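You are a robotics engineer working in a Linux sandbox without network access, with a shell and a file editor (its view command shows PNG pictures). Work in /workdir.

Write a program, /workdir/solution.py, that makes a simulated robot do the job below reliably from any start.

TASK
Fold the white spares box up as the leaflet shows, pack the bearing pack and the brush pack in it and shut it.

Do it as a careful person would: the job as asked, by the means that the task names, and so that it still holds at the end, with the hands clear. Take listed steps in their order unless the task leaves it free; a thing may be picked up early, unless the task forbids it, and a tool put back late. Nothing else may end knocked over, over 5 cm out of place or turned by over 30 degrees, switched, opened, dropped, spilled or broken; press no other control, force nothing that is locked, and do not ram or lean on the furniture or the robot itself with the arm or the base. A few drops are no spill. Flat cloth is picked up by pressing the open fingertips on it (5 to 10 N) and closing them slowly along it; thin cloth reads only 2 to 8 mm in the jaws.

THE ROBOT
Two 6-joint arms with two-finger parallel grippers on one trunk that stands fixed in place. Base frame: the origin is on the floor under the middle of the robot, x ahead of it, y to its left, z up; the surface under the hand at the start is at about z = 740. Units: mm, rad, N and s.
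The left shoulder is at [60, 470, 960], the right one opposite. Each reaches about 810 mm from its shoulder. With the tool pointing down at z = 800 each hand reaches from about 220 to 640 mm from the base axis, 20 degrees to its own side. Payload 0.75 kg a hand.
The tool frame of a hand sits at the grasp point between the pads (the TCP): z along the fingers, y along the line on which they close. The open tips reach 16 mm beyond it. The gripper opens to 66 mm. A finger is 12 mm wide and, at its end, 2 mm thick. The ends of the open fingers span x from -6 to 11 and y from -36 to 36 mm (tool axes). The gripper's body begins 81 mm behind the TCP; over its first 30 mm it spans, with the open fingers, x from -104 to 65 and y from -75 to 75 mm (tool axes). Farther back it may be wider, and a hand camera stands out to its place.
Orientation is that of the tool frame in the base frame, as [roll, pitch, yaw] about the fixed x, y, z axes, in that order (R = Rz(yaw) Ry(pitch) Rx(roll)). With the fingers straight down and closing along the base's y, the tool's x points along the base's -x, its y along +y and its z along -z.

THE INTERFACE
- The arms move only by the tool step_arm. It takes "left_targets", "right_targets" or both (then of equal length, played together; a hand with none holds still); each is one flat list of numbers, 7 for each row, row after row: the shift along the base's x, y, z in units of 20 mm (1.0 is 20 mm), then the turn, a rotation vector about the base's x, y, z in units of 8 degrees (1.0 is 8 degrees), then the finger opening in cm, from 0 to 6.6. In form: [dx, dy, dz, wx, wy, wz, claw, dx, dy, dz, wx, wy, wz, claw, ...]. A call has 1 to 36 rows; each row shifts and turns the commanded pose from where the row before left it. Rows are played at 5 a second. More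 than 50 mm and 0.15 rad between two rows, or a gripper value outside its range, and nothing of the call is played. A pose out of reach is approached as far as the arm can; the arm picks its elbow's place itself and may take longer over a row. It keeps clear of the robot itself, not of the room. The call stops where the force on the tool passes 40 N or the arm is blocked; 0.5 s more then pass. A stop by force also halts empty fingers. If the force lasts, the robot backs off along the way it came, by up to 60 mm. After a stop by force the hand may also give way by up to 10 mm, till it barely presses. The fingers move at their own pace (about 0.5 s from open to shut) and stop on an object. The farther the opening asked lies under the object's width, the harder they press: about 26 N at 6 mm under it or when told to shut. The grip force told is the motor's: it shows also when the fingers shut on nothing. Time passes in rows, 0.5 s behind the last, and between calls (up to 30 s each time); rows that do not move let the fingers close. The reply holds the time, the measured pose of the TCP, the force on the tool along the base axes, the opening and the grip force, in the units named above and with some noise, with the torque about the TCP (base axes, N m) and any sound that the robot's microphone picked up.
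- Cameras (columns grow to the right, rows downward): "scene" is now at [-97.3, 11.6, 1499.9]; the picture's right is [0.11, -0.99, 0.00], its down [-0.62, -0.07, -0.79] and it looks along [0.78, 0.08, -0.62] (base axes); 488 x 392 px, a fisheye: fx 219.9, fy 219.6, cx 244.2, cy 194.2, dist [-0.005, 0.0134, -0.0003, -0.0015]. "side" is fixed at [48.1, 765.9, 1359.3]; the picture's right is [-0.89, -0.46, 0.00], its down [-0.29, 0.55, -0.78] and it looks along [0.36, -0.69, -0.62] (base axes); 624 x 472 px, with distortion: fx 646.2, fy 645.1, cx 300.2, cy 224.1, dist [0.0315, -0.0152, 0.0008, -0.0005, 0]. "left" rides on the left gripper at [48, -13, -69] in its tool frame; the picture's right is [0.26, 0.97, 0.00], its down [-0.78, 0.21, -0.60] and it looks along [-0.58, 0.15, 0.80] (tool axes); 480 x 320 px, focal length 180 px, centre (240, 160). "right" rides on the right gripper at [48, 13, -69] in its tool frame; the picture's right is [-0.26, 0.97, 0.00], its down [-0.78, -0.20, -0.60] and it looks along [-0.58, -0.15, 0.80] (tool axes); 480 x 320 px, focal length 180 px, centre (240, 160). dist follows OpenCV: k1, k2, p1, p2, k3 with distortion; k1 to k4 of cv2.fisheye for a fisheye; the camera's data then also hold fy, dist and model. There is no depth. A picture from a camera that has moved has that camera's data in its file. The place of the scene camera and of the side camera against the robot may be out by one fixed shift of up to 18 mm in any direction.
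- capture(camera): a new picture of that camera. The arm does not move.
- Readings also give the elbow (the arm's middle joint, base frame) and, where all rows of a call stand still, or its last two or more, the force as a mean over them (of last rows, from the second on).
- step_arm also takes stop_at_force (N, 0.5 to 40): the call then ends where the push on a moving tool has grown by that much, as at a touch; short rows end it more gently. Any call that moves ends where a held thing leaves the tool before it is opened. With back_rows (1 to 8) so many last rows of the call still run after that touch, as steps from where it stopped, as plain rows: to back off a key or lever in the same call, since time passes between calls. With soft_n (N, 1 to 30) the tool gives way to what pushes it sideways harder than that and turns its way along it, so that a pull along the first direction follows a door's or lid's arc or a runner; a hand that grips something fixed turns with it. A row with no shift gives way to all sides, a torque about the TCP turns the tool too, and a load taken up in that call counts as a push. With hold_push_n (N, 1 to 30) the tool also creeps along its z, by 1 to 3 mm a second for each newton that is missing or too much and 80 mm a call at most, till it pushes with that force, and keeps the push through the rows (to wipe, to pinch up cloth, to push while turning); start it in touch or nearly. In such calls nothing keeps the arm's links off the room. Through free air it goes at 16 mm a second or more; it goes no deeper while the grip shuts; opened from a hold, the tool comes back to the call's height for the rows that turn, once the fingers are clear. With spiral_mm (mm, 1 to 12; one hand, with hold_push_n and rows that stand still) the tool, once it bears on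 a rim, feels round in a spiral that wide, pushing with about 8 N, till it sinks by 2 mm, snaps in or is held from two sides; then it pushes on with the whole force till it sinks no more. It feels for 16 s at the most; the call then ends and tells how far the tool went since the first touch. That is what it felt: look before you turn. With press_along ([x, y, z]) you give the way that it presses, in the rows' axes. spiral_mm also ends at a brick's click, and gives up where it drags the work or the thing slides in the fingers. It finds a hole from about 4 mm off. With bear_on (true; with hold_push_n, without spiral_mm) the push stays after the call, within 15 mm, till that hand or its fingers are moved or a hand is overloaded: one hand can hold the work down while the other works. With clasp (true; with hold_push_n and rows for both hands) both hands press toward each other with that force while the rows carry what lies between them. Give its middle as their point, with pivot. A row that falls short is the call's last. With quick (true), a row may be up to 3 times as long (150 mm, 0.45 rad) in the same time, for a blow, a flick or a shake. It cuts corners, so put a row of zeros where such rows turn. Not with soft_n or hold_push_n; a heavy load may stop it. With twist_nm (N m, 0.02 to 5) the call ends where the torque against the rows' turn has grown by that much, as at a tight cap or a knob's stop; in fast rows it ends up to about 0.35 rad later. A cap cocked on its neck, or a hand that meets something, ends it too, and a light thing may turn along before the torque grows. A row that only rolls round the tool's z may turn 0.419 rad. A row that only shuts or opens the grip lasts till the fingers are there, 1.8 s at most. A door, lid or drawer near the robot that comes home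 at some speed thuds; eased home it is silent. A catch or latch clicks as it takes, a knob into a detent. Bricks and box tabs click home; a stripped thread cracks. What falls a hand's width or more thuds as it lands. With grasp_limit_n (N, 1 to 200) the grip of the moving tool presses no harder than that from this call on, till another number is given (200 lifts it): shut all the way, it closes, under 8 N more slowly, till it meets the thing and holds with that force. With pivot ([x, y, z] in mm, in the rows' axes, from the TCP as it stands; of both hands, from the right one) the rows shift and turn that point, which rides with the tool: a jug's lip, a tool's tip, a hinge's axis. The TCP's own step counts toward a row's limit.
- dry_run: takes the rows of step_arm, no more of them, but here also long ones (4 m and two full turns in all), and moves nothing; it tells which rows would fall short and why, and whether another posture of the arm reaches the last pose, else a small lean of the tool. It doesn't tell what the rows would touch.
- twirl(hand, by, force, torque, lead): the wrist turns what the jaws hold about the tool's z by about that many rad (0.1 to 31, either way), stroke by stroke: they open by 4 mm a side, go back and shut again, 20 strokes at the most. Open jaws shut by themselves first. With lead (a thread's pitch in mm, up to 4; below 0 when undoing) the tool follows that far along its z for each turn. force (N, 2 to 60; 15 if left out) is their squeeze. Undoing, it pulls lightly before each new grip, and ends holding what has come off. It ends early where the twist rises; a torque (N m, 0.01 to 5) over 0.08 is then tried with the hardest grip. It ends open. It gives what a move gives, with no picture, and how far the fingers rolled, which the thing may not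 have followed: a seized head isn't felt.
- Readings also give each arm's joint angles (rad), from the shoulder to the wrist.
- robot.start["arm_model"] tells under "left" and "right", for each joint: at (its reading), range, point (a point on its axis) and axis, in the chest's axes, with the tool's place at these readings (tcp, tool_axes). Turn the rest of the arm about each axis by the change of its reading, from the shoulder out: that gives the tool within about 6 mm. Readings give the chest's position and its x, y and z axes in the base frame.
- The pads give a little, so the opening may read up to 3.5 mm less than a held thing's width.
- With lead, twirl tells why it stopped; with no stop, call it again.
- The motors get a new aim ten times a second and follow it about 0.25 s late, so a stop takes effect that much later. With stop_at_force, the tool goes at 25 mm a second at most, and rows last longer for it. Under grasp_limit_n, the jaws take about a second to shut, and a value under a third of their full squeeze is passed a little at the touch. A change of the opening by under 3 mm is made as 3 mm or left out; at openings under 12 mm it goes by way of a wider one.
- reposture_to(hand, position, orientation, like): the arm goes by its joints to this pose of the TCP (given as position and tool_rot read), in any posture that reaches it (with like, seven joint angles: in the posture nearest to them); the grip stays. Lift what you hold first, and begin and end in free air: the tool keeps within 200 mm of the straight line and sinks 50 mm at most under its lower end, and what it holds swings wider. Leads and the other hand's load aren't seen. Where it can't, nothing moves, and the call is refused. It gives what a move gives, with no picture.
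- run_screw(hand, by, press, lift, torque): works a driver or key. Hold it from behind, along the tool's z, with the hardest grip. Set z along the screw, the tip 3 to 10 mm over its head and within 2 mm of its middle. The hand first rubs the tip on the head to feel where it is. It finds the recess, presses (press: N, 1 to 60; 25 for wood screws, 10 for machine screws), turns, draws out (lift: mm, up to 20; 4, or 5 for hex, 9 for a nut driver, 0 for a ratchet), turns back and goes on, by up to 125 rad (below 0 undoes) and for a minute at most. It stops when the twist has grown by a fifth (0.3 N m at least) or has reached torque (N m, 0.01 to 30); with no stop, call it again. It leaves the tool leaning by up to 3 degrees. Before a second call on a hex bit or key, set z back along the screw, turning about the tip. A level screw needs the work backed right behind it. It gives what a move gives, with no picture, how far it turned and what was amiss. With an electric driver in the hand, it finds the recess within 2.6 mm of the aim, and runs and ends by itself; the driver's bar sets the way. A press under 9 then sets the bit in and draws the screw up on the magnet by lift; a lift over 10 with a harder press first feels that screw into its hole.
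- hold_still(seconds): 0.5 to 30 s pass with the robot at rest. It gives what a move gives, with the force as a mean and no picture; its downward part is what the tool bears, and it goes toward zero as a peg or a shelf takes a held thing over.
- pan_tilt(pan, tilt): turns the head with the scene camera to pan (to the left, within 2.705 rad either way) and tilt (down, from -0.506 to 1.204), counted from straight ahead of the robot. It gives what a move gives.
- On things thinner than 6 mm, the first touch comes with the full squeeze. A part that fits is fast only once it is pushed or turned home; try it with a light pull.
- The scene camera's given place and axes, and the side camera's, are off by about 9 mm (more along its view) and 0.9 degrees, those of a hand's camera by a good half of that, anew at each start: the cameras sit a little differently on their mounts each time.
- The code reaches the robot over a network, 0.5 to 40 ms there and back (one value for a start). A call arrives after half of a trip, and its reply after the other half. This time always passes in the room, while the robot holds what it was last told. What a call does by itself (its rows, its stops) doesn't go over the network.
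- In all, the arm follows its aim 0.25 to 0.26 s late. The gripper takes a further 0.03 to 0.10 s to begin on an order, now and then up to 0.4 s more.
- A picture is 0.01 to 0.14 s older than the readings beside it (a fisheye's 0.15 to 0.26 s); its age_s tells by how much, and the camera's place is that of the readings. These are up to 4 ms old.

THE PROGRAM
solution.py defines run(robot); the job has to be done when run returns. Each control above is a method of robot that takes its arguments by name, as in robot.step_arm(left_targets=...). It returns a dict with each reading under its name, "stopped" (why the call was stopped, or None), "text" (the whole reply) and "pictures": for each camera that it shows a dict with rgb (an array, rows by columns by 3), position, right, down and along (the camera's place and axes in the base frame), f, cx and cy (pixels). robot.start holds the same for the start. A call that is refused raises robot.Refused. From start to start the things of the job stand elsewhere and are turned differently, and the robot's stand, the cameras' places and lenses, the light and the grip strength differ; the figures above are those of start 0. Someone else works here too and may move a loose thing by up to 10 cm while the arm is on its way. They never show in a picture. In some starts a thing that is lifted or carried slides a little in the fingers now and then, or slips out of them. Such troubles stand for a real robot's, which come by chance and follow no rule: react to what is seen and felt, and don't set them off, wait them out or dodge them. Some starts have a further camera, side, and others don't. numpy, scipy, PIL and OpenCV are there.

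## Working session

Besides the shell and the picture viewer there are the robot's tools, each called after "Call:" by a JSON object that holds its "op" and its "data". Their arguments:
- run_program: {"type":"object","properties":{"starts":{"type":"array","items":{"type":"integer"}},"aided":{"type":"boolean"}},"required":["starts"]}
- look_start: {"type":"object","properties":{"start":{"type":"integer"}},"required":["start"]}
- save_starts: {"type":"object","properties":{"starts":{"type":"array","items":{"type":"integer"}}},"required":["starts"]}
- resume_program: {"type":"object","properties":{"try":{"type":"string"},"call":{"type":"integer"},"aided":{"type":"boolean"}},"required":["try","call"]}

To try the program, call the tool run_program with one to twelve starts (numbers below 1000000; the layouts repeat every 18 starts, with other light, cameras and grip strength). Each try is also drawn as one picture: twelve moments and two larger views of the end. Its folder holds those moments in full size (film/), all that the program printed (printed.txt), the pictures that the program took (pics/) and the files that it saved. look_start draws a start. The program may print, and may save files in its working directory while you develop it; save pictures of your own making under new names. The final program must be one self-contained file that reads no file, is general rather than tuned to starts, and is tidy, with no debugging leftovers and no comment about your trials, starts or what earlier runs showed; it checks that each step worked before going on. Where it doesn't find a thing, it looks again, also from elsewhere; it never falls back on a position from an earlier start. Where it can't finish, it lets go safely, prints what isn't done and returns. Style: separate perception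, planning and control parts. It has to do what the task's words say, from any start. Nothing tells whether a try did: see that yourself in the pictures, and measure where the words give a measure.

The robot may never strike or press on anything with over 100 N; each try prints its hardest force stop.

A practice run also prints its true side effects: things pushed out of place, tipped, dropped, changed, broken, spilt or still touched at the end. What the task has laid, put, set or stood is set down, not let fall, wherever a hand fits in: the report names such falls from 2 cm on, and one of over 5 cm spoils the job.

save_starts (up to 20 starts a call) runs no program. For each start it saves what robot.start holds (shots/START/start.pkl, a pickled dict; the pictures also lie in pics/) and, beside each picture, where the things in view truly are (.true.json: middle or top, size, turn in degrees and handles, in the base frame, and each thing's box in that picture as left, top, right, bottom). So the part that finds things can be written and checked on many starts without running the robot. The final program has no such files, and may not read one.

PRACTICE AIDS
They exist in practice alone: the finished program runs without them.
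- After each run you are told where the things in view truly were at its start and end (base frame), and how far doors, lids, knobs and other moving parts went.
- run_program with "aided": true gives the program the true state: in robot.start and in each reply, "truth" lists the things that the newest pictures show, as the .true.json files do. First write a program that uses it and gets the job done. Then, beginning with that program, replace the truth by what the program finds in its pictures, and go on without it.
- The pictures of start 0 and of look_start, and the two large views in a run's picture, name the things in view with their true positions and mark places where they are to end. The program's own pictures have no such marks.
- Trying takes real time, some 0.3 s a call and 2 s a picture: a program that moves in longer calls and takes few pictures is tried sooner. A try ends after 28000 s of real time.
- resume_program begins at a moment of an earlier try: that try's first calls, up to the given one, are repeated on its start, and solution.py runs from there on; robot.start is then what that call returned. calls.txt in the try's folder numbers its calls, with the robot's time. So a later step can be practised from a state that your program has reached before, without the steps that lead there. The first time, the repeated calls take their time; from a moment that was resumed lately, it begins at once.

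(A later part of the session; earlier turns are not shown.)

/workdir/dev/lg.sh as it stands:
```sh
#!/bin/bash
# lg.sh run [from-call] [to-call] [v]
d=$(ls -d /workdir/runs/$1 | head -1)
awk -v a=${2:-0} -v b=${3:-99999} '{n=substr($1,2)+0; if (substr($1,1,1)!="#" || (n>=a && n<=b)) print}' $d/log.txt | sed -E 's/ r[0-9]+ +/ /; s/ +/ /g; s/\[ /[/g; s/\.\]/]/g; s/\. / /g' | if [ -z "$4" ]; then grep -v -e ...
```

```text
truly, parts that move: white spares box left side turns from 90 (shut) to 0 (open) degrees: -0 at the start, -0 to 143.8 on the way, 89.7 at the end; white spares box left front ear turns from 90 (shut) to 0 (open) degrees: -0 at the start, -19.6 to 149.7 on the way, 89.6 at the end; white spares box left back ear turns from 90 (shut) to 0 (open) degrees: 0 at the start, -19.6 to 152 on the way, 89.5 at the end; white spares box front wall turns from 90 (shut) to 0 (open) degrees: -0 at the start, -0.2 to 90.5 on the way, 89.5 at the end; white spares box inner wall turns from 90 (shut) to 0 (open) degrees: -0 at the start, -0 to 138.6 on the way, 90.7 at the end; white spares box back wall turns from 90 (shut) to 0 (open) degrees: -0 at the start, -2.1 to 90.5 on the way, 87.9 at the end; white spares box wall top turns from 90 (shut) to 0 (open) degrees: -0 at the start, -0 to 90.7 on the way, 88.5 at the end; white spares box right side turns from 90 (shut) to 0 (open) degrees: -0 at the start, -0 to 143.7 on the way, 89.7 at the end

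start 25: the program ran to its end; ended at 1177 s after 591 calls; force stops 0; side effects: none; picture: runs/051_start25/film.png
truly, at the start (base frame, mm): white spares box middle [476.0, 82.0, 741.0], turned 12.0 degrees; bearing pack middle [326.0, -228.0, 748.0], turned 3.0 degrees; white spares box inside top [475.0, 83.0, 743.0], turned 12.0 degrees; brush pack middle [459.0, -205.0, 748.0], turned 6.0 degrees; white spares box left front ear middle [392.0, -46.0, 741.0], turned to -0.0 degrees (shut 90.0, open 0.0); white spares box left back ear middle [346.0, 164.0, 741.0], turned to 0.0 degrees (shut 90.0, open 0.0); white spares box left side middle [369.0, 59.0, 741.0], turned to -0.0 degrees (shut 90.0, open 0.0); white spares box back wall middle [453.0, 189.0, 741.0], turned to -0.0 degrees (shut 90.0, open 0.0); white spares box inner wall middle [512.0, -85.0, 741.0], turned to -0.0 degrees (shut 90.0, open 0.0); white spares box left lid wing middle [334.0, 273.0, 741.0], turned to 0.0 degrees (shut 90.0, open 0.0); white spares box wall top middle [506.0, -55.0, 741.0], turned to -0.0 degrees (shut 90.0, open 0.0); white spares box front wall middle [499.0, -25.0, 741.0], turned to -0.0 degrees (shut 90.0, open 0.0); white spares box lid middle [430.0, 290.0, 741.0], turned to 0.0 degrees (shut 90.0, open 0.0); white spares box right back ear middle [559.0, 210.0, 741.0], turned to 0.0 degrees (shut 90.0, open 0.0); white spares box right side middle [582.0, 105.0, 741.0], turned to -0.0 degrees (shut 90.0, open 0.0); white spares box lid flap middle [409.0, 387.0, 741.0], turned to 0.0 degrees (shut 90.0, open 0.0)
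truly, at the end (base frame, mm): white spares box middle [388.0, -31.0, 741.0], turned 0.0 degrees; bearing pack middle [388.0, -51.0, 751.0], turned 1.0 degrees; white spares box inside top [388.0, -30.0, 743.0], turned 0.0 degrees; brush pack middle [385.0, 6.0, 751.0], turned 0.0 degrees; white spares box wall top middle [388.0, -110.0, 796.0], turned to 90.6 degrees (shut 90.0, open 0.0); white spares box left front ear middle [336.0, -110.0, 769.0], turned to 89.6 degrees (shut 90.0, open 0.0); white spares box front wall middle [388.0, -113.0, 769.0], turned to 89.5 degrees (shut 90.0, open 0.0); white spares box inner wall middle [388.0, -106.0, 769.0], turned to 88.6 degrees (shut 90.0, open 0.0); white spares box lid flap middle [388.0, -102.0, 767.0], turned to 85.3 degrees (shut 90.0, open 0.0); white spares box right front ear middle [440.0, -110.0, 769.0], turned to 89.6 degrees (shut 90.0, open 0.0); white spares box left back ear middle [336.0, 47.0, 769.0], turned to 89.5 degrees (shut 90.0, open 0.0); white spares box back wall middle [388.0, 51.0, 769.0], turned to 87.9 degrees (shut 90.0, open 0.0); white spares box right back ear middle [440.0, 47.0, 769.0], turned to 89.5 degrees (shut 90.0, open 0.0); white spares box left side middle [306.0, -32.0, 769.0], turned to 89.8 degrees (shut 90.0, open 0.0); white spares box left lid wing middle [312.0, -27.0, 772.0], turned to 93.1 degrees (shut 90.0, open 0.0); white spares box lid middle [388.0, -24.0, 793.0], turned to 94.5 degrees (shut 90.0, open 0.0)
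truly, parts that move: white spares box left front ear turns from 90 (shut) to 0 (open) degrees: -0 at the start, -17.8 to 149.8 on the way, 89.6 at the end; white spares box left back ear turns from 90 (shut) to 0 (open) degrees: 0 at the start, -17.8 to 150.6 on the way, 89.5 at the end; white spares box left side turns from 90 (shut) to 0 (open) degrees: -0 at the start, -0 to 142.7 on the way, 89.8 at the end; white spares box back wall turns from 90 (shut) to 0 (open) degrees: -0 at the start, -1.8 to 90.5 on the way, 87.9 at the end; white spares box inner wall turns from 90 (shut) to 0 (open) degrees: -0 at the start, -0 to 125.5 on the way, 88.6 at the end; white spares box left lid wing turns from 90 (shut) to 0 (open) degrees: 0 at the start, 0 to 157 on the way, 93.1 at the end; white spares box wall top turns from 90 (shut) to 0 (open) degrees: -0 at the start, -0 to 92.5 on the way, 90.6 at the end; white spares box front wall turns from 90 (shut) to 0 (open) degrees: -0 at the start, -0.1 to 90.5 on the way, 89.5 at the end

start 40: the program ran to its end; ended at 1461 s after 694 calls; force stops 0; side effects: none; picture: runs/051_start40/film.png
truly, at the start (base frame, mm): white spares box middle [362.0, 61.0, 741.0], turned 32.0 degrees; bearing pack middle [280.0, -173.0, 748.0], turned 13.0 degrees; white spares box inside top [361.0, 62.0, 743.0], turned 32.0 degrees; brush pack middle [492.0, -196.0, 748.0], turned 31.0 degrees; white spares box back wall middle [304.0, 153.0, 741.0], turned to -0.0 degrees (shut 90.0, open 0.0); white spares box left side middle [270.0, 3.0, 741.0], turned to -0.0 degrees (shut 90.0, open 0.0); white spares box right side middle [455.0, 119.0, 741.0], turned to -0.0 degrees (shut 90.0, open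 0.0); white spares box left front ear middle [327.0, -88.0, 741.0], turned to -0.0 degrees (shut 90.0, open 0.0); white spares box left back ear middle [213.0, 94.0, 741.0], turned to 0.0 degrees (shut 90.0, open 0.0); white spares box right back ear middle [397.0, 210.0, 741.0], turned to 0.0 degrees (shut 90.0, open 0.0); white spares box front wall middle [421.0, -32.0, 741.0], turned to -0.0 degrees (shut 90.0, open 0.0); white spares box lid middle [248.0, 241.0, 741.0], turned to -0.0 degrees (shut 90.0, open 0.0); white spares box wall top middle [437.0, -58.0, 741.0], turned to -0.0 degrees (shut 90.0, open 0.0); white spares box inner wall middle [453.0, -83.0, 741.0], turned to -0.0 degrees (shut 90.0, open 0.0); white spares box right front ear middle [512.0, 28.0, 741.0], turned to -0.0 degrees (shut 90.0, open 0.0); white spares box left lid wing middle [164.0, 192.0, 741.0], turned to 0.0 degrees (shut 90.0, open 0.0)
truly, at the end (base frame, mm): white spares box middle [386.0, -26.0, 741.0], turned 0.0 degrees; bearing pack middle [386.0, -45.0, 751.0], turned 1.0 degrees; white spares box inside top [386.0, -24.0, 743.0], turned 0.0 degrees; brush pack middle [384.0, 11.0, 751.0], turned 1.0 degrees; white spares box wall top middle [386.0, -104.0, 797.0], turned to 89.0 degrees (shut 90.0, open 0.0); white spares box left front ear middle [334.0, -105.0, 769.0], turned to 89.6 degrees (shut 90.0, open 0.0); white spares box front wall middle [386.0, -108.0, 769.0], turned to 89.5 degrees (shut 90.0, open 0.0); white spares box inner wall middle [386.0, -101.0, 769.0], turned to 90.2 degrees (shut 90.0, open 0.0); white spares box lid flap middle [386.0, -96.0, 771.0], turned to 86.5 degrees (shut 90.0, open 0.0); white spares box right front ear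 middle [438.0, -104.0, 769.0], turned to 89.6 degrees (shut 90.0, open 0.0); white spares box left back ear middle [333.0, 52.0, 769.0], turned to 89.5 degrees (shut 90.0, open 0.0); white spares box back wall middle [385.0, 57.0, 769.0], turned to 87.8 degrees (shut 90.0, open 0.0); white spares box left side middle [304.0, -26.0, 769.0], turned to 90.2 degrees (shut 90.0, open 0.0); white spares box left lid wing middle [310.0, -22.0, 774.0], turned to 93.9 degrees (shut 90.0, open 0.0); white spares box lid middle [385.0, -19.0, 795.0], turned to 93.3 degrees (shut 90.0, open 0.0); white spares box right back ear middle [437.0, 53.0, 769.0], turned to 89.8 degrees (shut 90.0, open 0.0)
truly, parts that move: white spares box back wall turns from 90 (shut) to 0 (open) degrees: -0 at the start, -2.3 to 90.5 on the way, 87.8 at the end; white spares box left side turns from 90 (shut) to 0 (open) degrees: -0 at the start, -0 to 140.9 on the way, 90.2 at the end; white spares box right side turns from 90 (shut) to 0 (open) degrees: -0 at the start, -0 to 144.4 on the way, 89.7 at the end; white spares box left front ear turns from 90 (shut) to 0 (open) degrees: -0 at the start, -12.9 to 149.9 on the way, 89.6 at the end; white spares box left back ear turns from 90 (shut) to 0 (open) degrees: 0 at the start, -12.9 to 150.3 on the way, 89.5 at the end; white spares box right back ear turns from 90 (shut) to 0 (open) degrees: 0 at the start, -22.3 to 154.6 on the way, 89.8 at the end; white spares box front wall turns from 90 (shut) to 0 (open) degrees: -0 at the start, -0.2 to 90.5 on the way, 89.5 at the end; white spares box lid turns from 90 (shut) to 0 (open) degrees: -0 at the start, -1.3 to 93.3 on the way, 93.3 at the end

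start 41: the program ran to its end; ended at 165 s after 98 calls; force stops 0; side effects: none; picture: runs/051_start41/film.png
truly, at the start (base frame, mm): white spares box middle [464.0, 157.0, 741.0], turned 9.0 degrees; bearing pack middle [294.0, -107.0, 748.0], turned -16.0 degrees; white spares box inside top [463.0, 158.0, 743.0], turned 9.0 degrees; brush pack middle [549.0, -115.0, 748.0], turned -26.0 degrees; white spares box left side middle [356.0, 139.0, 741.0], turned to 0.0 degrees (shut 90.0, open 0.0); white spares box left front ear middle [374.0, 33.0, 741.0], turned to -0.0 degrees (shut 90.0, open 0.0); white spares box left back ear middle [339.0, 245.0, 741.0], turned to 0.0 degrees (shut 90.0, open 0.0); white spares box inner wall middle [492.0, -12.0, 741.0], turned to 0.0 degrees (shut 90.0, open 0.0); white spares box front wall middle [482.0, 49.0, 741.0], turned to -0.0 degrees (shut 90.0, open 0.0); white spares box wall top middle [487.0, 18.0, 741.0], turned to 0.0 degrees (shut 90.0, open 0.0); white spares box back wall middle [446.0, 265.0, 741.0], turned to -0.0 degrees (shut 90.0, open 0.0); white spares box left lid wing middle [331.0, 354.0, 741.0], turned to 0.0 degrees (shut 90.0, open 0.0); white spares box lid middle [429.0, 367.0, 741.0], turned to 0.0 degrees (shut 90.0, open 0.0)
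truly, at the end (base frame, mm): white spares box middle [464.0, 157.0, 741.0], turned 9.0 degrees; bearing pack middle [294.0, -107.0, 748.0], turned -16.0 degrees; white spares box inside top [463.0, 158.0, 743.0], turned 9.0 degrees; brush pack middle [549.0, -115.0, 748.0], turned -26.0 degrees; white spares box left lid wing middle [331.0, 354.0, 741.0], turned to 0.0 degrees (shut 90.0, open 0.0); white spares box lid flap middle [412.0, 465.0, 741.0], turned to -0.0 degrees (shut 90.0, open 0.0); white spares box lid middle [429.0, 367.0, 741.0], turned to 0.0 degrees (shut 90.0, open 0.0); white spares box left back ear middle [339.0, 245.0, 741.0], turned to 0.0 degrees (shut 90.0, open 0.0); white spares box back wall middle [446.0, 265.0, 741.0], turned to -0.0 degrees (shut 90.0, open 0.0); white spares box right lid wing middle [525.0, 387.0, 741.0], turned to 0.0 degrees (shut 90.0, open 0.0); white spares box left side middle [356.0, 139.0, 741.0], turned to 0.0 degrees (shut 90.0, open 0.0); white spares box right back ear middle [554.0, 281.0, 741.0], turned to 0.0 degrees (shut 90.0, open 0.0); white spares box right side middle [571.0, 175.0, 741.0], turned to 0.0 degrees (shut 90.0, open 0.0)
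truly, parts that move: white spares box left side turns from 90 (shut) to 0 (open) degrees: 0 at the start, 0 to 0 on the way, 0 at the end; white spares box left front ear turns from 90 (shut) to 0 (open) degrees: -0 at the start, -0 to -0 on the way, -0 at the end; white spares box left back ear turns from 90 (shut) to 0 (open) degrees: 0 at the start, 0 to 0 on the way, 0 at the end; white spares box inner wall turns from 90 (shut) to 0 (open) degrees: 0 at the start, 0 to 0 on the way, 0 at the end; white spares box front wall turns from 90 (shut) to 0 (open) degrees: -0 at the start, -0 to -0 on the way, -0 at the end; white spares box wall top turns from 90 (shut) to 0 (open) degrees: 0 at the start, 0 to 0 on the way, 0 at the end; white spares box back wall turns from 90 (shut) to 0 (open) degrees: -0 at the start, -0 to -0 on the way, -0 at the end; white spares box left lid wing turns from 90 (shut) to 0 (open) degrees: 0 at the start, 0 to 0 on the way, 0 at the end
Not done: finding the box, laying the packs aside, folding the box, packing the bearing pack, packing the brush pack, shutting the box (the hands' cameras can't make out the flat box).

start 42: the program ran to its end; ended at 1227 s after 619 calls; force stops 0; side effects: none; picture: runs/051_start42/film.png
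truly, at the start (base frame, mm): white spares box middle [321.0, 182.0, 741.0], turned 12.0 degrees; bearing pack middle [273.0, -161.0, 748.0], turned 5.0 degrees; white spares box inside top [321.0, 183.0, 743.0], turned 12.0 degrees; brush pack middle [328.0, -88.0, 748.0], turned 12.0 degrees; white spares box inner wall middle [357.0, 15.0, 741.0], turned to -0.0 degrees (shut 90.0, open 0.0); white spares box wall top middle [351.0, 45.0, 741.0], turned to -0.0 degrees (shut 90.0, open 0.0); white spares box front wall middle [344.0, 75.0, 741.0], turned to -0.0 degrees (shut 90.0, open 0.0); white spares box left front ear middle [237.0, 53.0, 741.0], turned to -0.0 degrees (shut 90.0, open 0.0); white spares box left side middle [214.0, 158.0, 741.0], turned to -0.0 degrees (shut 90.0, open 0.0); white spares box back wall middle [298.0, 288.0, 741.0], turned to -0.0 degrees (shut 90.0, open 0.0); white spares box right side middle [428.0, 205.0, 741.0], turned to -0.0 degrees (shut 90.0, open 0.0); white spares box right front ear middle [450.0, 99.0, 741.0], turned to -0.0 degrees (shut 90.0, open 0.0); white spares box left back ear middle [192.0, 264.0, 741.0], turned to 0.0 degrees (shut 90.0, open 0.0); white spares box right back ear middle [405.0, 310.0, 741.0], turned to 0.0 degrees (shut 90.0, open 0.0); white spares box lid middle [276.0, 390.0, 741.0], turned to -0.0 degrees (shut 90.0, open 0.0); white spares box left lid wing middle [179.0, 372.0, 741.0], turned to 0.0 degrees (shut 90.0, open 0.0)
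truly, at the end (base frame, mm): white spares box middle [380.0, -26.0, 741.0], turned 0.0 degrees; bearing pack middle [377.0, -48.0, 751.0], turned 1.0 degrees; white spares box inside top [380.0, -25.0, 743.0], turned 0.0 degrees; brush pack middle [378.0, 11.0, 751.0], turned 0.0 degrees; white spares box wall top middle [380.0, -105.0, 797.0], turned to 89.6 degrees (shut 90.0, open 0.0); white spares box left front ear middle [328.0, -105.0, 769.0], turned to 89.6 degrees (shut 90.0, open 0.0); white spares box front wall middle [380.0, -108.0, 769.0], turned to 89.5 degrees (shut 90.0, open 0.0); white spares box inner wall middle [380.0, -101.0, 769.0], turned to 89.6 degrees (shut 90.0, open 0.0); white spares box lid flap middle [380.0, -97.0, 769.0], turned to 85.9 degrees (shut 90.0, open 0.0); white spares box right front ear middle [432.0, -105.0, 769.0], turned to 89.6 degrees (shut 90.0, open 0.0); white spares box left back ear middle [327.0, 52.0, 769.0], turned to 89.5 degrees (shut 90.0, open 0.0); white spares box back wall middle [380.0, 56.0, 769.0], turned to 87.8 degrees (shut 90.0, open 0.0); white spares box right back ear middle [432.0, 52.0, 769.0], turned to 89.6 degrees (shut 90.0, open 0.0); white spares box left side middle [298.0, -27.0, 769.0], turned to 89.7 degrees (shut 90.0, open 0.0); white spares box left lid wing middle [304.0, -22.0, 773.0], turned to 93.0 degrees (shut 90.0, open 0.0); leaflet middle [687.0, 264.0, 873.0], turned -73.0 degrees
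truly, parts that move: white spares box inner wall turns from 90 (shut) to 0 (open) degrees: -0 at the start, -0 to 123.4 on the way, 89.6 at the end; white spares box wall top turns from 90 (shut) to 0 (open) degrees: -0 at the start, -0.1 to 91.5 on the way, 89.6 at the end; white spares box front wall turns from 90 (shut) to 0 (open) degrees: -0 at the start, -0.2 to 90.5 on the way, 89.5 at the end; white spares box left front ear turns from 90 (shut) to 0 (open) degrees: -0 at the start, -21.5 to 149.7 on the way, 89.6 at the end; white spares box left side turns from 90 (shut) to 0 (open) degrees: -0 at the start, -0 to 144.3 on the way, 89.7 at the end; white spares box back wall turns from 90 (shut) to 0 (open) degrees: -0 at the start, -1.7 to 90.5 on the way, 87.8 at the end; white spares box right side turns from 90 (shut) to 0 (open) degrees: -0 at the start, -0 to 139.6 on the way, 89.7 at the end; white spares box right front ear turns from 90 (shut) to 0 (open) degrees: -0 at the start, -10.2 to 149.5 on the way, 89.6 at the end

start 46: the program ran to its end; ended at 1294 s after 646 calls; force stops 0; side effects: none; picture: runs/051_start46/film.png
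truly, at the start (base frame, mm): white spares box middle [417.0, 134.0, 741.0], turned -23.0 degrees; bearing pack middle [373.0, -210.0, 748.0], turned -40.0 degrees; white spares box inside top [417.0, 136.0, 743.0], turned -23.0 degrees; brush pack middle [493.0, -236.0, 748.0], turned 5.0 degrees; white spares box left front ear middle [274.0, 78.0, 741.0], turned to -0.0 degrees (shut 90.0, open 0.0); white spares box left side middle [316.0, 177.0, 741.0], turned to -0.0 degrees (shut 90.0, open 0.0); white spares box front wall middle [374.0, 33.0, 741.0], turned to -0.0 degrees (shut 90.0, open 0.0); white spares box wall top middle [362.0, 5.0, 741.0], turned to -0.0 degrees (shut 90.0, open 0.0); white spares box inner wall middle [350.0, -23.0, 741.0], turned to -0.0 degrees (shut 90.0, open 0.0); white spares box left back ear middle [358.0, 276.0, 741.0], turned to 0.0 degrees (shut 90.0, open 0.0); white spares box right front ear middle [475.0, -8.0, 741.0], turned to -0.0 degrees (shut 90.0, open 0.0); white spares box back wall middle [459.0, 235.0, 741.0], turned to -0.0 degrees (shut 90.0, open 0.0); white spares box right side middle [517.0, 91.0, 741.0], turned to -0.0 degrees (shut 90.0, open 0.0); white spares box right back ear middle [559.0, 191.0, 741.0], turned to 0.0 degrees (shut 90.0, open 0.0); white spares box left lid wing middle [411.0, 372.0, 741.0], turned to 0.0 degrees (shut 90.0, open 0.0)
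truly, at the end (base frame, mm): white spares box middle [384.0, -30.0, 741.0], turned 2.0 degrees; bearing pack middle [381.0, -53.0, 751.0], turned 4.0 degrees; white spares box inside top [383.0, -29.0, 743.0], turned 2.0 degrees; brush pack middle [379.0, 8.0, 751.0], turned 2.0 degrees; white spares box wall top middle [386.0, -109.0, 797.0], turned to 90.2 degrees (shut 90.0, open 0.0); white spares box left front ear middle [333.0, -110.0, 769.0], turned to 89.6 degrees (shut 90.0, open 0.0); white spares box front wall middle [386.0, -112.0, 769.0], turned to 89.5 degrees (shut 90.0, open 0.0); white spares box inner wall middle [386.0, -105.0, 769.0], turned to 89.1 degrees (shut 90.0, open 0.0); white spares box lid flap middle [385.0, -101.0, 767.0], turned to 85.4 degrees (shut 90.0, open 0.0); white spares box right front ear middle [438.0, -107.0, 769.0], turned to 89.6 degrees (shut 90.0, open 0.0); white spares box left back ear middle [329.0, 47.0, 769.0], turned to 89.5 degrees (shut 90.0, open 0.0); white spares box back wall middle [381.0, 52.0, 769.0], turned to 87.9 degrees (shut 90.0, open 0.0); white spares box left side middle [302.0, -33.0, 769.0], turned to 89.7 degrees (shut 90.0, open 0.0); white spares box right back ear middle [434.0, 49.0, 769.0], turned to 89.5 degrees (shut 90.0, open 0.0); white spares box left lid wing middle [308.0, -28.0, 772.0], turned to 93.1 degrees (shut 90.0, open 0.0); white spares box lid middle [383.0, -23.0, 793.0], turned to 94.4 degrees (shut 90.0, open 0.0)
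truly, parts that move: white spares box left front ear turns from 90 (shut) to 0 (open) degrees: -0 at the start, -14.8 to 150.1 on the way, 89.6 at the end; white spares box left side turns from 90 (shut) to 0 (open) degrees: -0 at the start, -0 to 141.9 on the way, 89.7 at the end; white spares box front wall turns from 90 (shut) to 0 (open) degrees: -0 at the start, -0.2 to 90.5 on the way, 89.5 at the end; white spares box wall top turns from 90 (shut) to 0 (open) degrees: -0 at the start, -0 to 92 on the way, 90.2 at the end; white spares box inner wall turns from 90 (shut) to 0 (open) degrees: -0 at the start, -0 to 125.2 on the way, 89.1 at the end; white spares box left back ear turns from 90 (shut) to 0 (open) degrees: 0 at the start, -14.8 to 153.6 on the way, 89.5 at the end; white spares box right front ear turns from 90 (shut) to 0 (open) degrees: -0 at the start, -13.6 to 149.7 on the way, 89.6 at the end; white spares box back wall turns from 90 (shut) to 0 (open) degrees: -0 at the start, -1.6 to 90.5 on the way, 87.9 at the end

start 48: the program ran to its end; ended at 1490 s after 728 calls; force stops 0; side effects: none; picture: runs/051_start48/film.png
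truly, at the start (base frame, mm): white spares box middle [424.0, 135.0, 741.0], turned 27.0 degrees; bearing pack middle [322.0, -236.0, 748.0], turned -19.0 degrees; white spares box inside top [423.0, 137.0, 743.0], turned 27.0 degrees; brush pack middle [319.0, -84.0, 748.0], turned -12.0 degrees; white spares box back wall middle [375.0, 233.0, 741.0], turned to -0.0 degrees (shut 90.0, open 0.0); white spares box right back ear middle [473.0, 280.0, 741.0], turned to 0.0 degrees (shut 90.0, open 0.0); white spares box right side middle [522.0, 184.0, 741.0], turned to -0.0 degrees (shut 90.0, open 0.0); white spares box left back ear middle [279.0, 182.0, 741.0], turned to 0.0 degrees (shut 90.0, open 0.0); white spares box left front ear middle [375.0, -10.0, 741.0], turned to -0.0 degrees (shut 90.0, open 0.0); white spares box lid middle [329.0, 326.0, 741.0], turned to 0.0 degrees (shut 90.0, open 0.0); white spares box left side middle [327.0, 86.0, 741.0], turned to -0.0 degrees (shut 90.0, open 0.0); white spares box right lid wing middle [415.0, 373.0, 741.0], turned to 0.0 degrees (shut 90.0, open 0.0); white spares box front wall middle [473.0, 37.0, 741.0], turned to -0.0 degrees (shut 90.0, open 0.0); white spares box left lid wing middle [239.0, 285.0, 741.0], turned to 0.0 degrees (shut 90.0, open 0.0); white spares box right front ear middle [570.0, 88.0, 741.0], turned to -0.0 degrees (shut 90.0, open 0.0); white spares box inner wall middle [501.0, -17.0, 741.0], turned to -0.0 degrees (shut 90.0, open 0.0)
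truly, at the end (base frame, mm): white spares box middle [391.0, -32.0, 741.0], turned -1.0 degrees; bearing pack middle [388.0, -54.0, 751.0], turned 1.0 degrees; white spares box inside top [391.0, -30.0, 743.0], turned -1.0 degrees; brush pack middle [393.0, 4.0, 751.0], turned 0.0 degrees; white spares box wall top middle [390.0, -111.0, 797.0], turned to 89.5 degrees (shut 90.0, open 0.0); white spares box left front ear middle [338.0, -110.0, 769.0], turned to 89.6 degrees (shut 90.0, open 0.0); white spares box front wall middle [390.0, -114.0, 769.0], turned to 89.5 degrees (shut 90.0, open 0.0); white spares box inner wall middle [390.0, -107.0, 769.0], turned to 89.8 degrees (shut 90.0, open 0.0); white spares box lid flap middle [390.0, -102.0, 771.0], turned to 86.7 degrees (shut 90.0, open 0.0); white spares box left back ear middle [340.0, 47.0, 769.0], turned to 89.5 degrees (shut 90.0, open 0.0); white spares box back wall middle [392.0, 51.0, 769.0], turned to 87.8 degrees (shut 90.0, open 0.0); white spares box left side middle [310.0, -31.0, 769.0], turned to 89.6 degrees (shut 90.0, open 0.0); white spares box left lid wing middle [317.0, -27.0, 774.0], turned to 96.1 degrees (shut 90.0, open 0.0); white spares box lid middle [391.0, -25.0, 795.0], turned to 93.2 degrees (shut 90.0, open 0.0); white spares box right back ear middle [445.0, 46.0, 769.0], turned to 89.8 degrees (shut 90.0, open 0.0)
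truly, parts that move: white spares box back wall turns from 90 (shut) to 0 (open) degrees: -0 at the start, -2 to 90.5 on the way, 87.8 at the end; white spares box right back ear turns from 90 (shut) to 0 (open) degrees: 0 at the start, -24.1 to 153.8 on the way, 89.8 at the end; white spares box right side turns from 90 (shut) to 0 (open) degrees: -0 at the start, -0 to 145.1 on the way, 89.6 at the end; white spares box left back ear turns from 90 (shut) to 0 (open) degrees: 0 at the start, -17.4 to 150 on the way, 89.5 at the end; white spares box left front ear turns from 90 (shut) to 0 (open) degrees: -0 at the start, -17.4 to 149.9 on the way, 89.6 at the end; white spares box lid turns from 90 (shut) to 0 (open) degrees: 0 at the start, -0.8 to 93.2 on the way, 93.2 at the end; white spares box left side turns from 90 (shut) to 0 (open) degrees: -0 at the start, -0 to 142.6 on the way, 89.6 at the end; white spares box right lid wing turns from 90 (shut) to 0 (open) degrees: 0 at the start, 0 to 168.1 on the way, 99.7 at the end

start 55: the program ran to its end; ended at 1323 s after 669 calls; force stops 0; side effects: none; picture: runs/051_start55/film.png
truly, at the start (base frame, mm): white spares box middle [449.0, 91.0, 741.0], turned 5.0 degrees; bearing pack middle [483.0, -184.0, 748.0], turned 4.0 degrees; white spares box inside top [449.0, 93.0, 743.0], turned 5.0 degrees; brush pack middle [596.0, -152.0, 748.0], turned -7.0 degrees; white spares box left side middle [340.0, 83.0, 741.0], turned to -0.0 degrees (shut 90.0, open 0.0); white spares box left back ear middle [332.0, 190.0, 741.0], turned to 0.0 degrees (shut 90.0, open 0.0); white spares box back wall middle [440.0, 200.0, 741.0], turned to -0.0 degrees (shut 90.0, open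 0.0); white spares box left front ear middle [349.0, -25.0, 741.0], turned to -0.0 degrees (shut 90.0, open 0.0); white spares box left lid wing middle [334.0, 299.0, 741.0], turned to 0.0 degrees (shut 90.0, open 0.0); white spares box inner wall middle [462.0, -79.0, 741.0], turned to -0.0 degrees (shut 90.0, open 0.0); white spares box wall top middle [460.0, -48.0, 741.0], turned to -0.0 degrees (shut 90.0, open 0.0); white spares box front wall middle [457.0, -18.0, 741.0], turned to -0.0 degrees (shut 90.0, open 0.0); white spares box lid middle [432.0, 304.0, 741.0], turned to 0.0 degrees (shut 90.0, open 0.0); white spares box right back ear middle [549.0, 207.0, 741.0], turned to 0.0 degrees (shut 90.0, open 0.0); white spares box right side middle [558.0, 100.0, 741.0], turned to -0.0 degrees (shut 90.0, open 0.0); white spares box right lid wing middle [530.0, 315.0, 741.0], turned to 0.0 degrees (shut 90.0, open 0.0)
truly, at the end (base frame, mm): white spares box middle [413.0, -30.0, 741.0], turned -1.0 degrees; bearing pack middle [412.0, -51.0, 751.0], turned 1.0 degrees; white spares box inside top [413.0, -28.0, 743.0], turned -1.0 degrees; brush pack middle [412.0, 7.0, 751.0], turned 1.0 degrees; white spares box wall top middle [412.0, -108.0, 797.0], turned to 88.8 degrees (shut 90.0, open 0.0); white spares box left front ear middle [360.0, -108.0, 769.0], turned to 89.6 degrees (shut 90.0, open 0.0); white spares box front wall middle [412.0, -112.0, 769.0], turned to 89.5 degrees (shut 90.0, open 0.0); white spares box inner wall middle [412.0, -105.0, 769.0], turned to 90.5 degrees (shut 90.0, open 0.0); white spares box lid flap middle [412.0, -100.0, 767.0], turned to 85.4 degrees (shut 90.0, open 0.0); white spares box right front ear middle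 [464.0, -109.0, 769.0], turned to 89.6 degrees (shut 90.0, open 0.0); white spares box left back ear middle [361.0, 49.0, 769.0], turned to 89.5 degrees (shut 90.0, open 0.0); white spares box back wall middle [413.0, 53.0, 769.0], turned to 88.0 degrees (shut 90.0, open 0.0); white spares box left side middle [331.0, -29.0, 769.0], turned to 89.7 degrees (shut 90.0, open 0.0); white spares box left lid wing middle [336.0, -25.0, 772.0], turned to 91.9 degrees (shut 90.0, open 0.0)
truly, parts that move: white spares box left side turns from 90 (shut) to 0 (open) degrees: -0 at the start, -0 to 142.4 on the way, 89.7 at the end; white spares box left back ear turns from 90 (shut) to 0 (open) degrees: 0 at the start, -16.8 to 151 on the way, 89.5 at the end; white spares box back wall turns from 90 (shut) to 0 (open) degrees: -0 at the start, -1.5 to 90.5 on the way, 88 at the end; white spares box left front ear turns from 90 (shut) to 0 (open) degrees: -0 at the start, -16.8 to 149.5 on the way, 89.6 at the end; white spares box left lid wing turns from 90 (shut) to 0 (open) degrees: 0 at the start, 0 to 159.4 on the way, 91.9 at the end; white spares box inner wall turns from 90 (shut) to 0 (open) degrees: -0 at the start, -0 to 129.7 on the way, 90.5 at the end; white spares box wall top turns from 90 (shut) to 0 (open) degrees: -0 at the start, -0.1 to 90.4 on the way, 88.8 at the end; white spares box front wall turns from 90 (shut) to 0 (open) degrees: -0 at the start, -0.2 to 90.5 on the way, 89.5 at the end
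```

```bash
cd /workdir && wc -l src/*.py && bash dev/lg.sh 051_start41 0 99 v | cut -c1-220 | head -80
```

```text
  139 src/a_geometry.py
  146 src/a_model.py
  386 src/b_perception.py
  219 src/c_control.py
  513 src/d_planning.py
  483 src/e_job.py
 1886 total
#1 t3 free l tip[300.4 397.7 983.9] lag[0.4 -2.3 -0.1] F[4 -2 1] w66.0 r tip[298.7 -397.9 982.7] lag[-1.3 2.1 -1.3] F[5 2 1] w66.0 | 
#3 t4 >> find_blank cpu0.3 (472.7,161.7,740.0,8.0) err [9.1 5.1 0 -1.5] 
#4 t7 free l tip[-72.1 -40.1 253.8] lag[-0.5 -0 -1.8] F[-5 6 -3] w66.0 | 
#5 t7 fit 117 45
#5 t7 >> sight_blank left True cpu0.1 (472.7,161.7,740.0,8.0) err [9.1 5.1 0 -1.5] 
#6 t10 free l tip[-114.2 124.8 164.2] lag[1.8 0.3 -0.7] F[3 -4 -1] w66.0 | 
#7 t10 fit 127 21
#7 t10 >> sight_blank left False cpu0.1 (460.6,160.7,739.8,8.6) err [-3 4.1 -0.2 -0.9] 
#8 t14 free l tip[-112.2 -78.3 105.9] lag[-1.1 -0.1 -0.4] F[-1 6 -0] w66.0 | 
#9 t14 fit 73 14
#9 t14 >> sight_blank left False cpu0.1 (456.0,159.2,739.8,9.6) err [-7.6 2.6 -0.2 0.1] 
#10 t18 free l tip[-81.5 359.4 108.5] lag[1.2 2.5 0.1] F[5 1 -2] w66.0 | 
#11 t18 fit 92 17
#11 t18 >> sight_blank left False cpu0.1 (458.6,157.3,739.9,9.8) err [-5.1 0.6 -0.1 0.2] 
#12 t24 free l tip[-113.1 49.6 116.7] lag[-0.5 0.6 -0.7] F[-2 5 -1] w66.0 | 
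#13 t24 fit 129 34
#13 t24 >> sight_blank left False cpu0.1 (459.3,156.4,740.1,9.5) err [-4.3 -0.2 0.1 0 ] 
#13 t24 >> sight_blank left False cpu0.0 (459.4,156.5,740.3,9.5) err [-4.2 -0.1 0.3 0 ] 
#14 t27 free l tip[22.7 148.5 95.8] lag[-0.8 0.2 -0 ] F[-5 2 2] w66.0 | 
#15 t27 fit 60 16
#15 t27 >> sight_blank left False cpu0.1 (459.4,156.5,740.3,9.5) err [-4.2 -0.1 0.3 0 ] 
#16 t29 free l tip[-116.9 264.7 244.6] lag[0.3 -2 0.9] F[4 -2 1] w66.0 | 
#17 t32 free r tip[-123.5 -178.5 256.5] lag[-0.6 -3.3 -0.5] F[-6 -7 -4] w66.0 | 
#18 t32 fit 80 9
#18 t32 >> sight_blank right True cpu0.1 (459.8,156.4,740.3,9.5) err [-3.8 -0.2 0.3 -0 ] 
#19 t34 free r tip[-114.3 -84.8 167.1] lag[-0.2 2.1 0.9] F[-6 -8 -1] w66.0 | 
#20 t34 fit 92 38
#20 t34 >> sight_blank right False cpu0.1 (459.1,155.5,740.2,9.4) err [-4.5 -1.1 0.2 -0.1] 
#21 t39 free r tip[-63.7 -103.4 105.1] lag[1.3 -1.9 -2.4] F[4 7 -1] w66.0 | 
#22 t39 fit 82 41
#22 t39 >> sight_blank right False cpu0.1 (459.1,155.5,740.2,9.4) err [-4.5 -1.1 0.2 -0.1] 
#23 t42 free r tip[1.3 -170.3 112.8] lag[3 0.8 3.3] F[-1 -0 -2] w66.0 | 
#24 t42 fit 63 31
#24 t42 >> sight_blank right False cpu0.1 (459.1,155.5,740.2,9.4) err [-4.6 -1.1 0.2 -0.1] 
#25 t46 free r tip[-114.4 -126.2 117.6] lag[-2.7 0.4 -1.1] F[-6 -8 -0] w66.0 | 
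#26 t46 fit 69 30
#26 t46 >> sight_blank right False cpu0.1 (459.1,155.5,740.2,9.4) err [-4.5 -1.1 0.2 -0.1] 
#27 t48 free r tip[-124.9 -61 96.5] lag[0.1 0.3 -2.3] F[5 5 -2] w66.0 | 
#28 t48 fit 77 28
#28 t48 >> sight_blank right False cpu0.1 (459.1,155.5,740.2,9.4) err [-4.5 -1.1 0.2 -0.1] 
#29 t52 free r tip[-22 -187.6 99.7] lag[2.1 -0 2.5] F[-9 -5 -1] w66.0 | 
#30 t52 fit 99 27
#30 t52 >> sight_blank right False cpu0.1 (458.5,154.9,740.2,9.3) err [-5.1 -1.7 0.2 -0.2] 
#31 t55 free r tip[-249.7 -519.9 242.3] lag[-1.4 2.9 -1.7] F[4 1 0] w66.0 | 
#33 t56 >> find_blank cpu0.3 (472.7,161.7,740.0,8.0) err [9.1 5.1 0 -1.5] 
#33 t56 >> calibrate_arms cpu2.5 (472.7,161.7,740.0,8.0) err [9.1 5.1 0 -1.5] 
#35 t58 >> find_blank cpu0.3 (472.7,161.7,740.0,8.0) err [9.1 5.1 0 -1.5] 
#36 t61 free l tip[-70.6 -37.1 252.7] lag[1 3 -2.8] F[-5 7 -3] w66.0 | 
#37 t61 fit 116 42
#37 t61 >> sight_blank left True cpu0.1 (472.7,161.7,740.0,8.0) err [9.1 5.1 0 -1.5] 
#38 t63 free l tip[-115.6 124.6 169.6] lag[0.2 -0.2 4.7] F[3 -4 -1] w66.0 | 
#39 t63 fit 121 23
#39 t63 >> sight_blank left False cpu0.1 (460.4,159.2,739.7,8.9) err [-3.2 2.6 -0.3 -0.6] 
#40 t67 free l tip[-111.8 -78.5 103.7] lag[-0.7 -0.1 -2.6] F[-2 5 2] w66.0 | 
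#41 t67 fit 74 15
#41 t67 >> sight_blank left False cpu0.1 (455.3,158.7,739.8,9.4) err [-8.3 2.1 -0.2 -0.1] 
#42 t72 free l tip[-82.1 352.7 111.2] lag[0.7 -4.2 2.8] F[4 2 -1] w66.0 | 
#43 t72 fit 98 17
#43 t72 >> sight_blank left False cpu0.1 (458.5,156.7,739.9,9.6) err [-5.2 0 -0.1 0 ] 
#44 t77 free l tip[-113.2 53.5 114.1] lag[-0.6 4.5 -3.3] F[-3 5 0] w66.0 | 
#45 t77 fit 134 35
#45 t77 >> sight_blank left False cpu0.1 (459.3,156.2,740.2,9.5) err [-4.3 -0.4 0.2 0 ] 
#45 t77 >> sight_blank left False cpu0.0 (459.5,156.3,740.3,9.5) err [-4.1 -0.3 0.3 0 ] 
#46 t80 free l tip[22.3 149.7 95.1] lag[-1.2 1.4 -0.8] F[-4 1 1] w66.0 | 
#47 t80 fit 64 14
#47 t80 >> sight_blank left False cpu0.1 (459.5,156.3,740.3,9.5) err [-4.1 -0.3 0.3 0 ] 
#48 t83 free l tip[-117.1 264 243.9] lag[0.3 -2.8 0.1] F[4 -1 1] w66.0 | 
#49 t86 free r tip[-122.6 -180.3 257.5] lag[0.4 -5.1 0.6] F[-7 -6 -3] w66.0 | 
#50 t86 fit 79 11
#50 t86 >> sight_blank right True cpu0.1 (460.0,156.3,740.2,9.5) err [-3.6 -0.3 0.2 -0 ] 
#51 t88 free r tip[-113.4 -84.3 169.6] lag[0.8 2.5 3.3] F[-7 -9 -2] w66.0 | 
#52 t88 fit 94 39
#52 t88 >> sight_blank right False cpu0.1 (459.3,155.5,740.2,9.4) err [-4.3 -1.1 0.2 -0.1] 
#53 t93 free r tip[-66.2 -102.6 103 ] lag[-1.2 -1.1 -4.4] F[6 8 -2] w66.0 | 
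#54 t93 fit 81 37
#54 t93 >> sight_blank right False cpu0.1 (459.3,155.5,740.2,9.4) err [-4.3 -1.1 0.2 -0.1] 
#55 t96 free r tip[-0.3 -172.7 109.9] lag[1.3 -1.6 0.5] F[-2 -0 -3] w66.0 | 
#56 t96 fit 70 29
#56 t96 >> sight_blank right False cpu0.1 (459.3,155.5,740.2,9.4) err [-4.3 -1.1 0.2 -0.1] 
#57 t99 free r tip[-112.7 -124.6 120.4] lag[-1 2 1.8] F[-5 -8 -1] w66.0 | 
```

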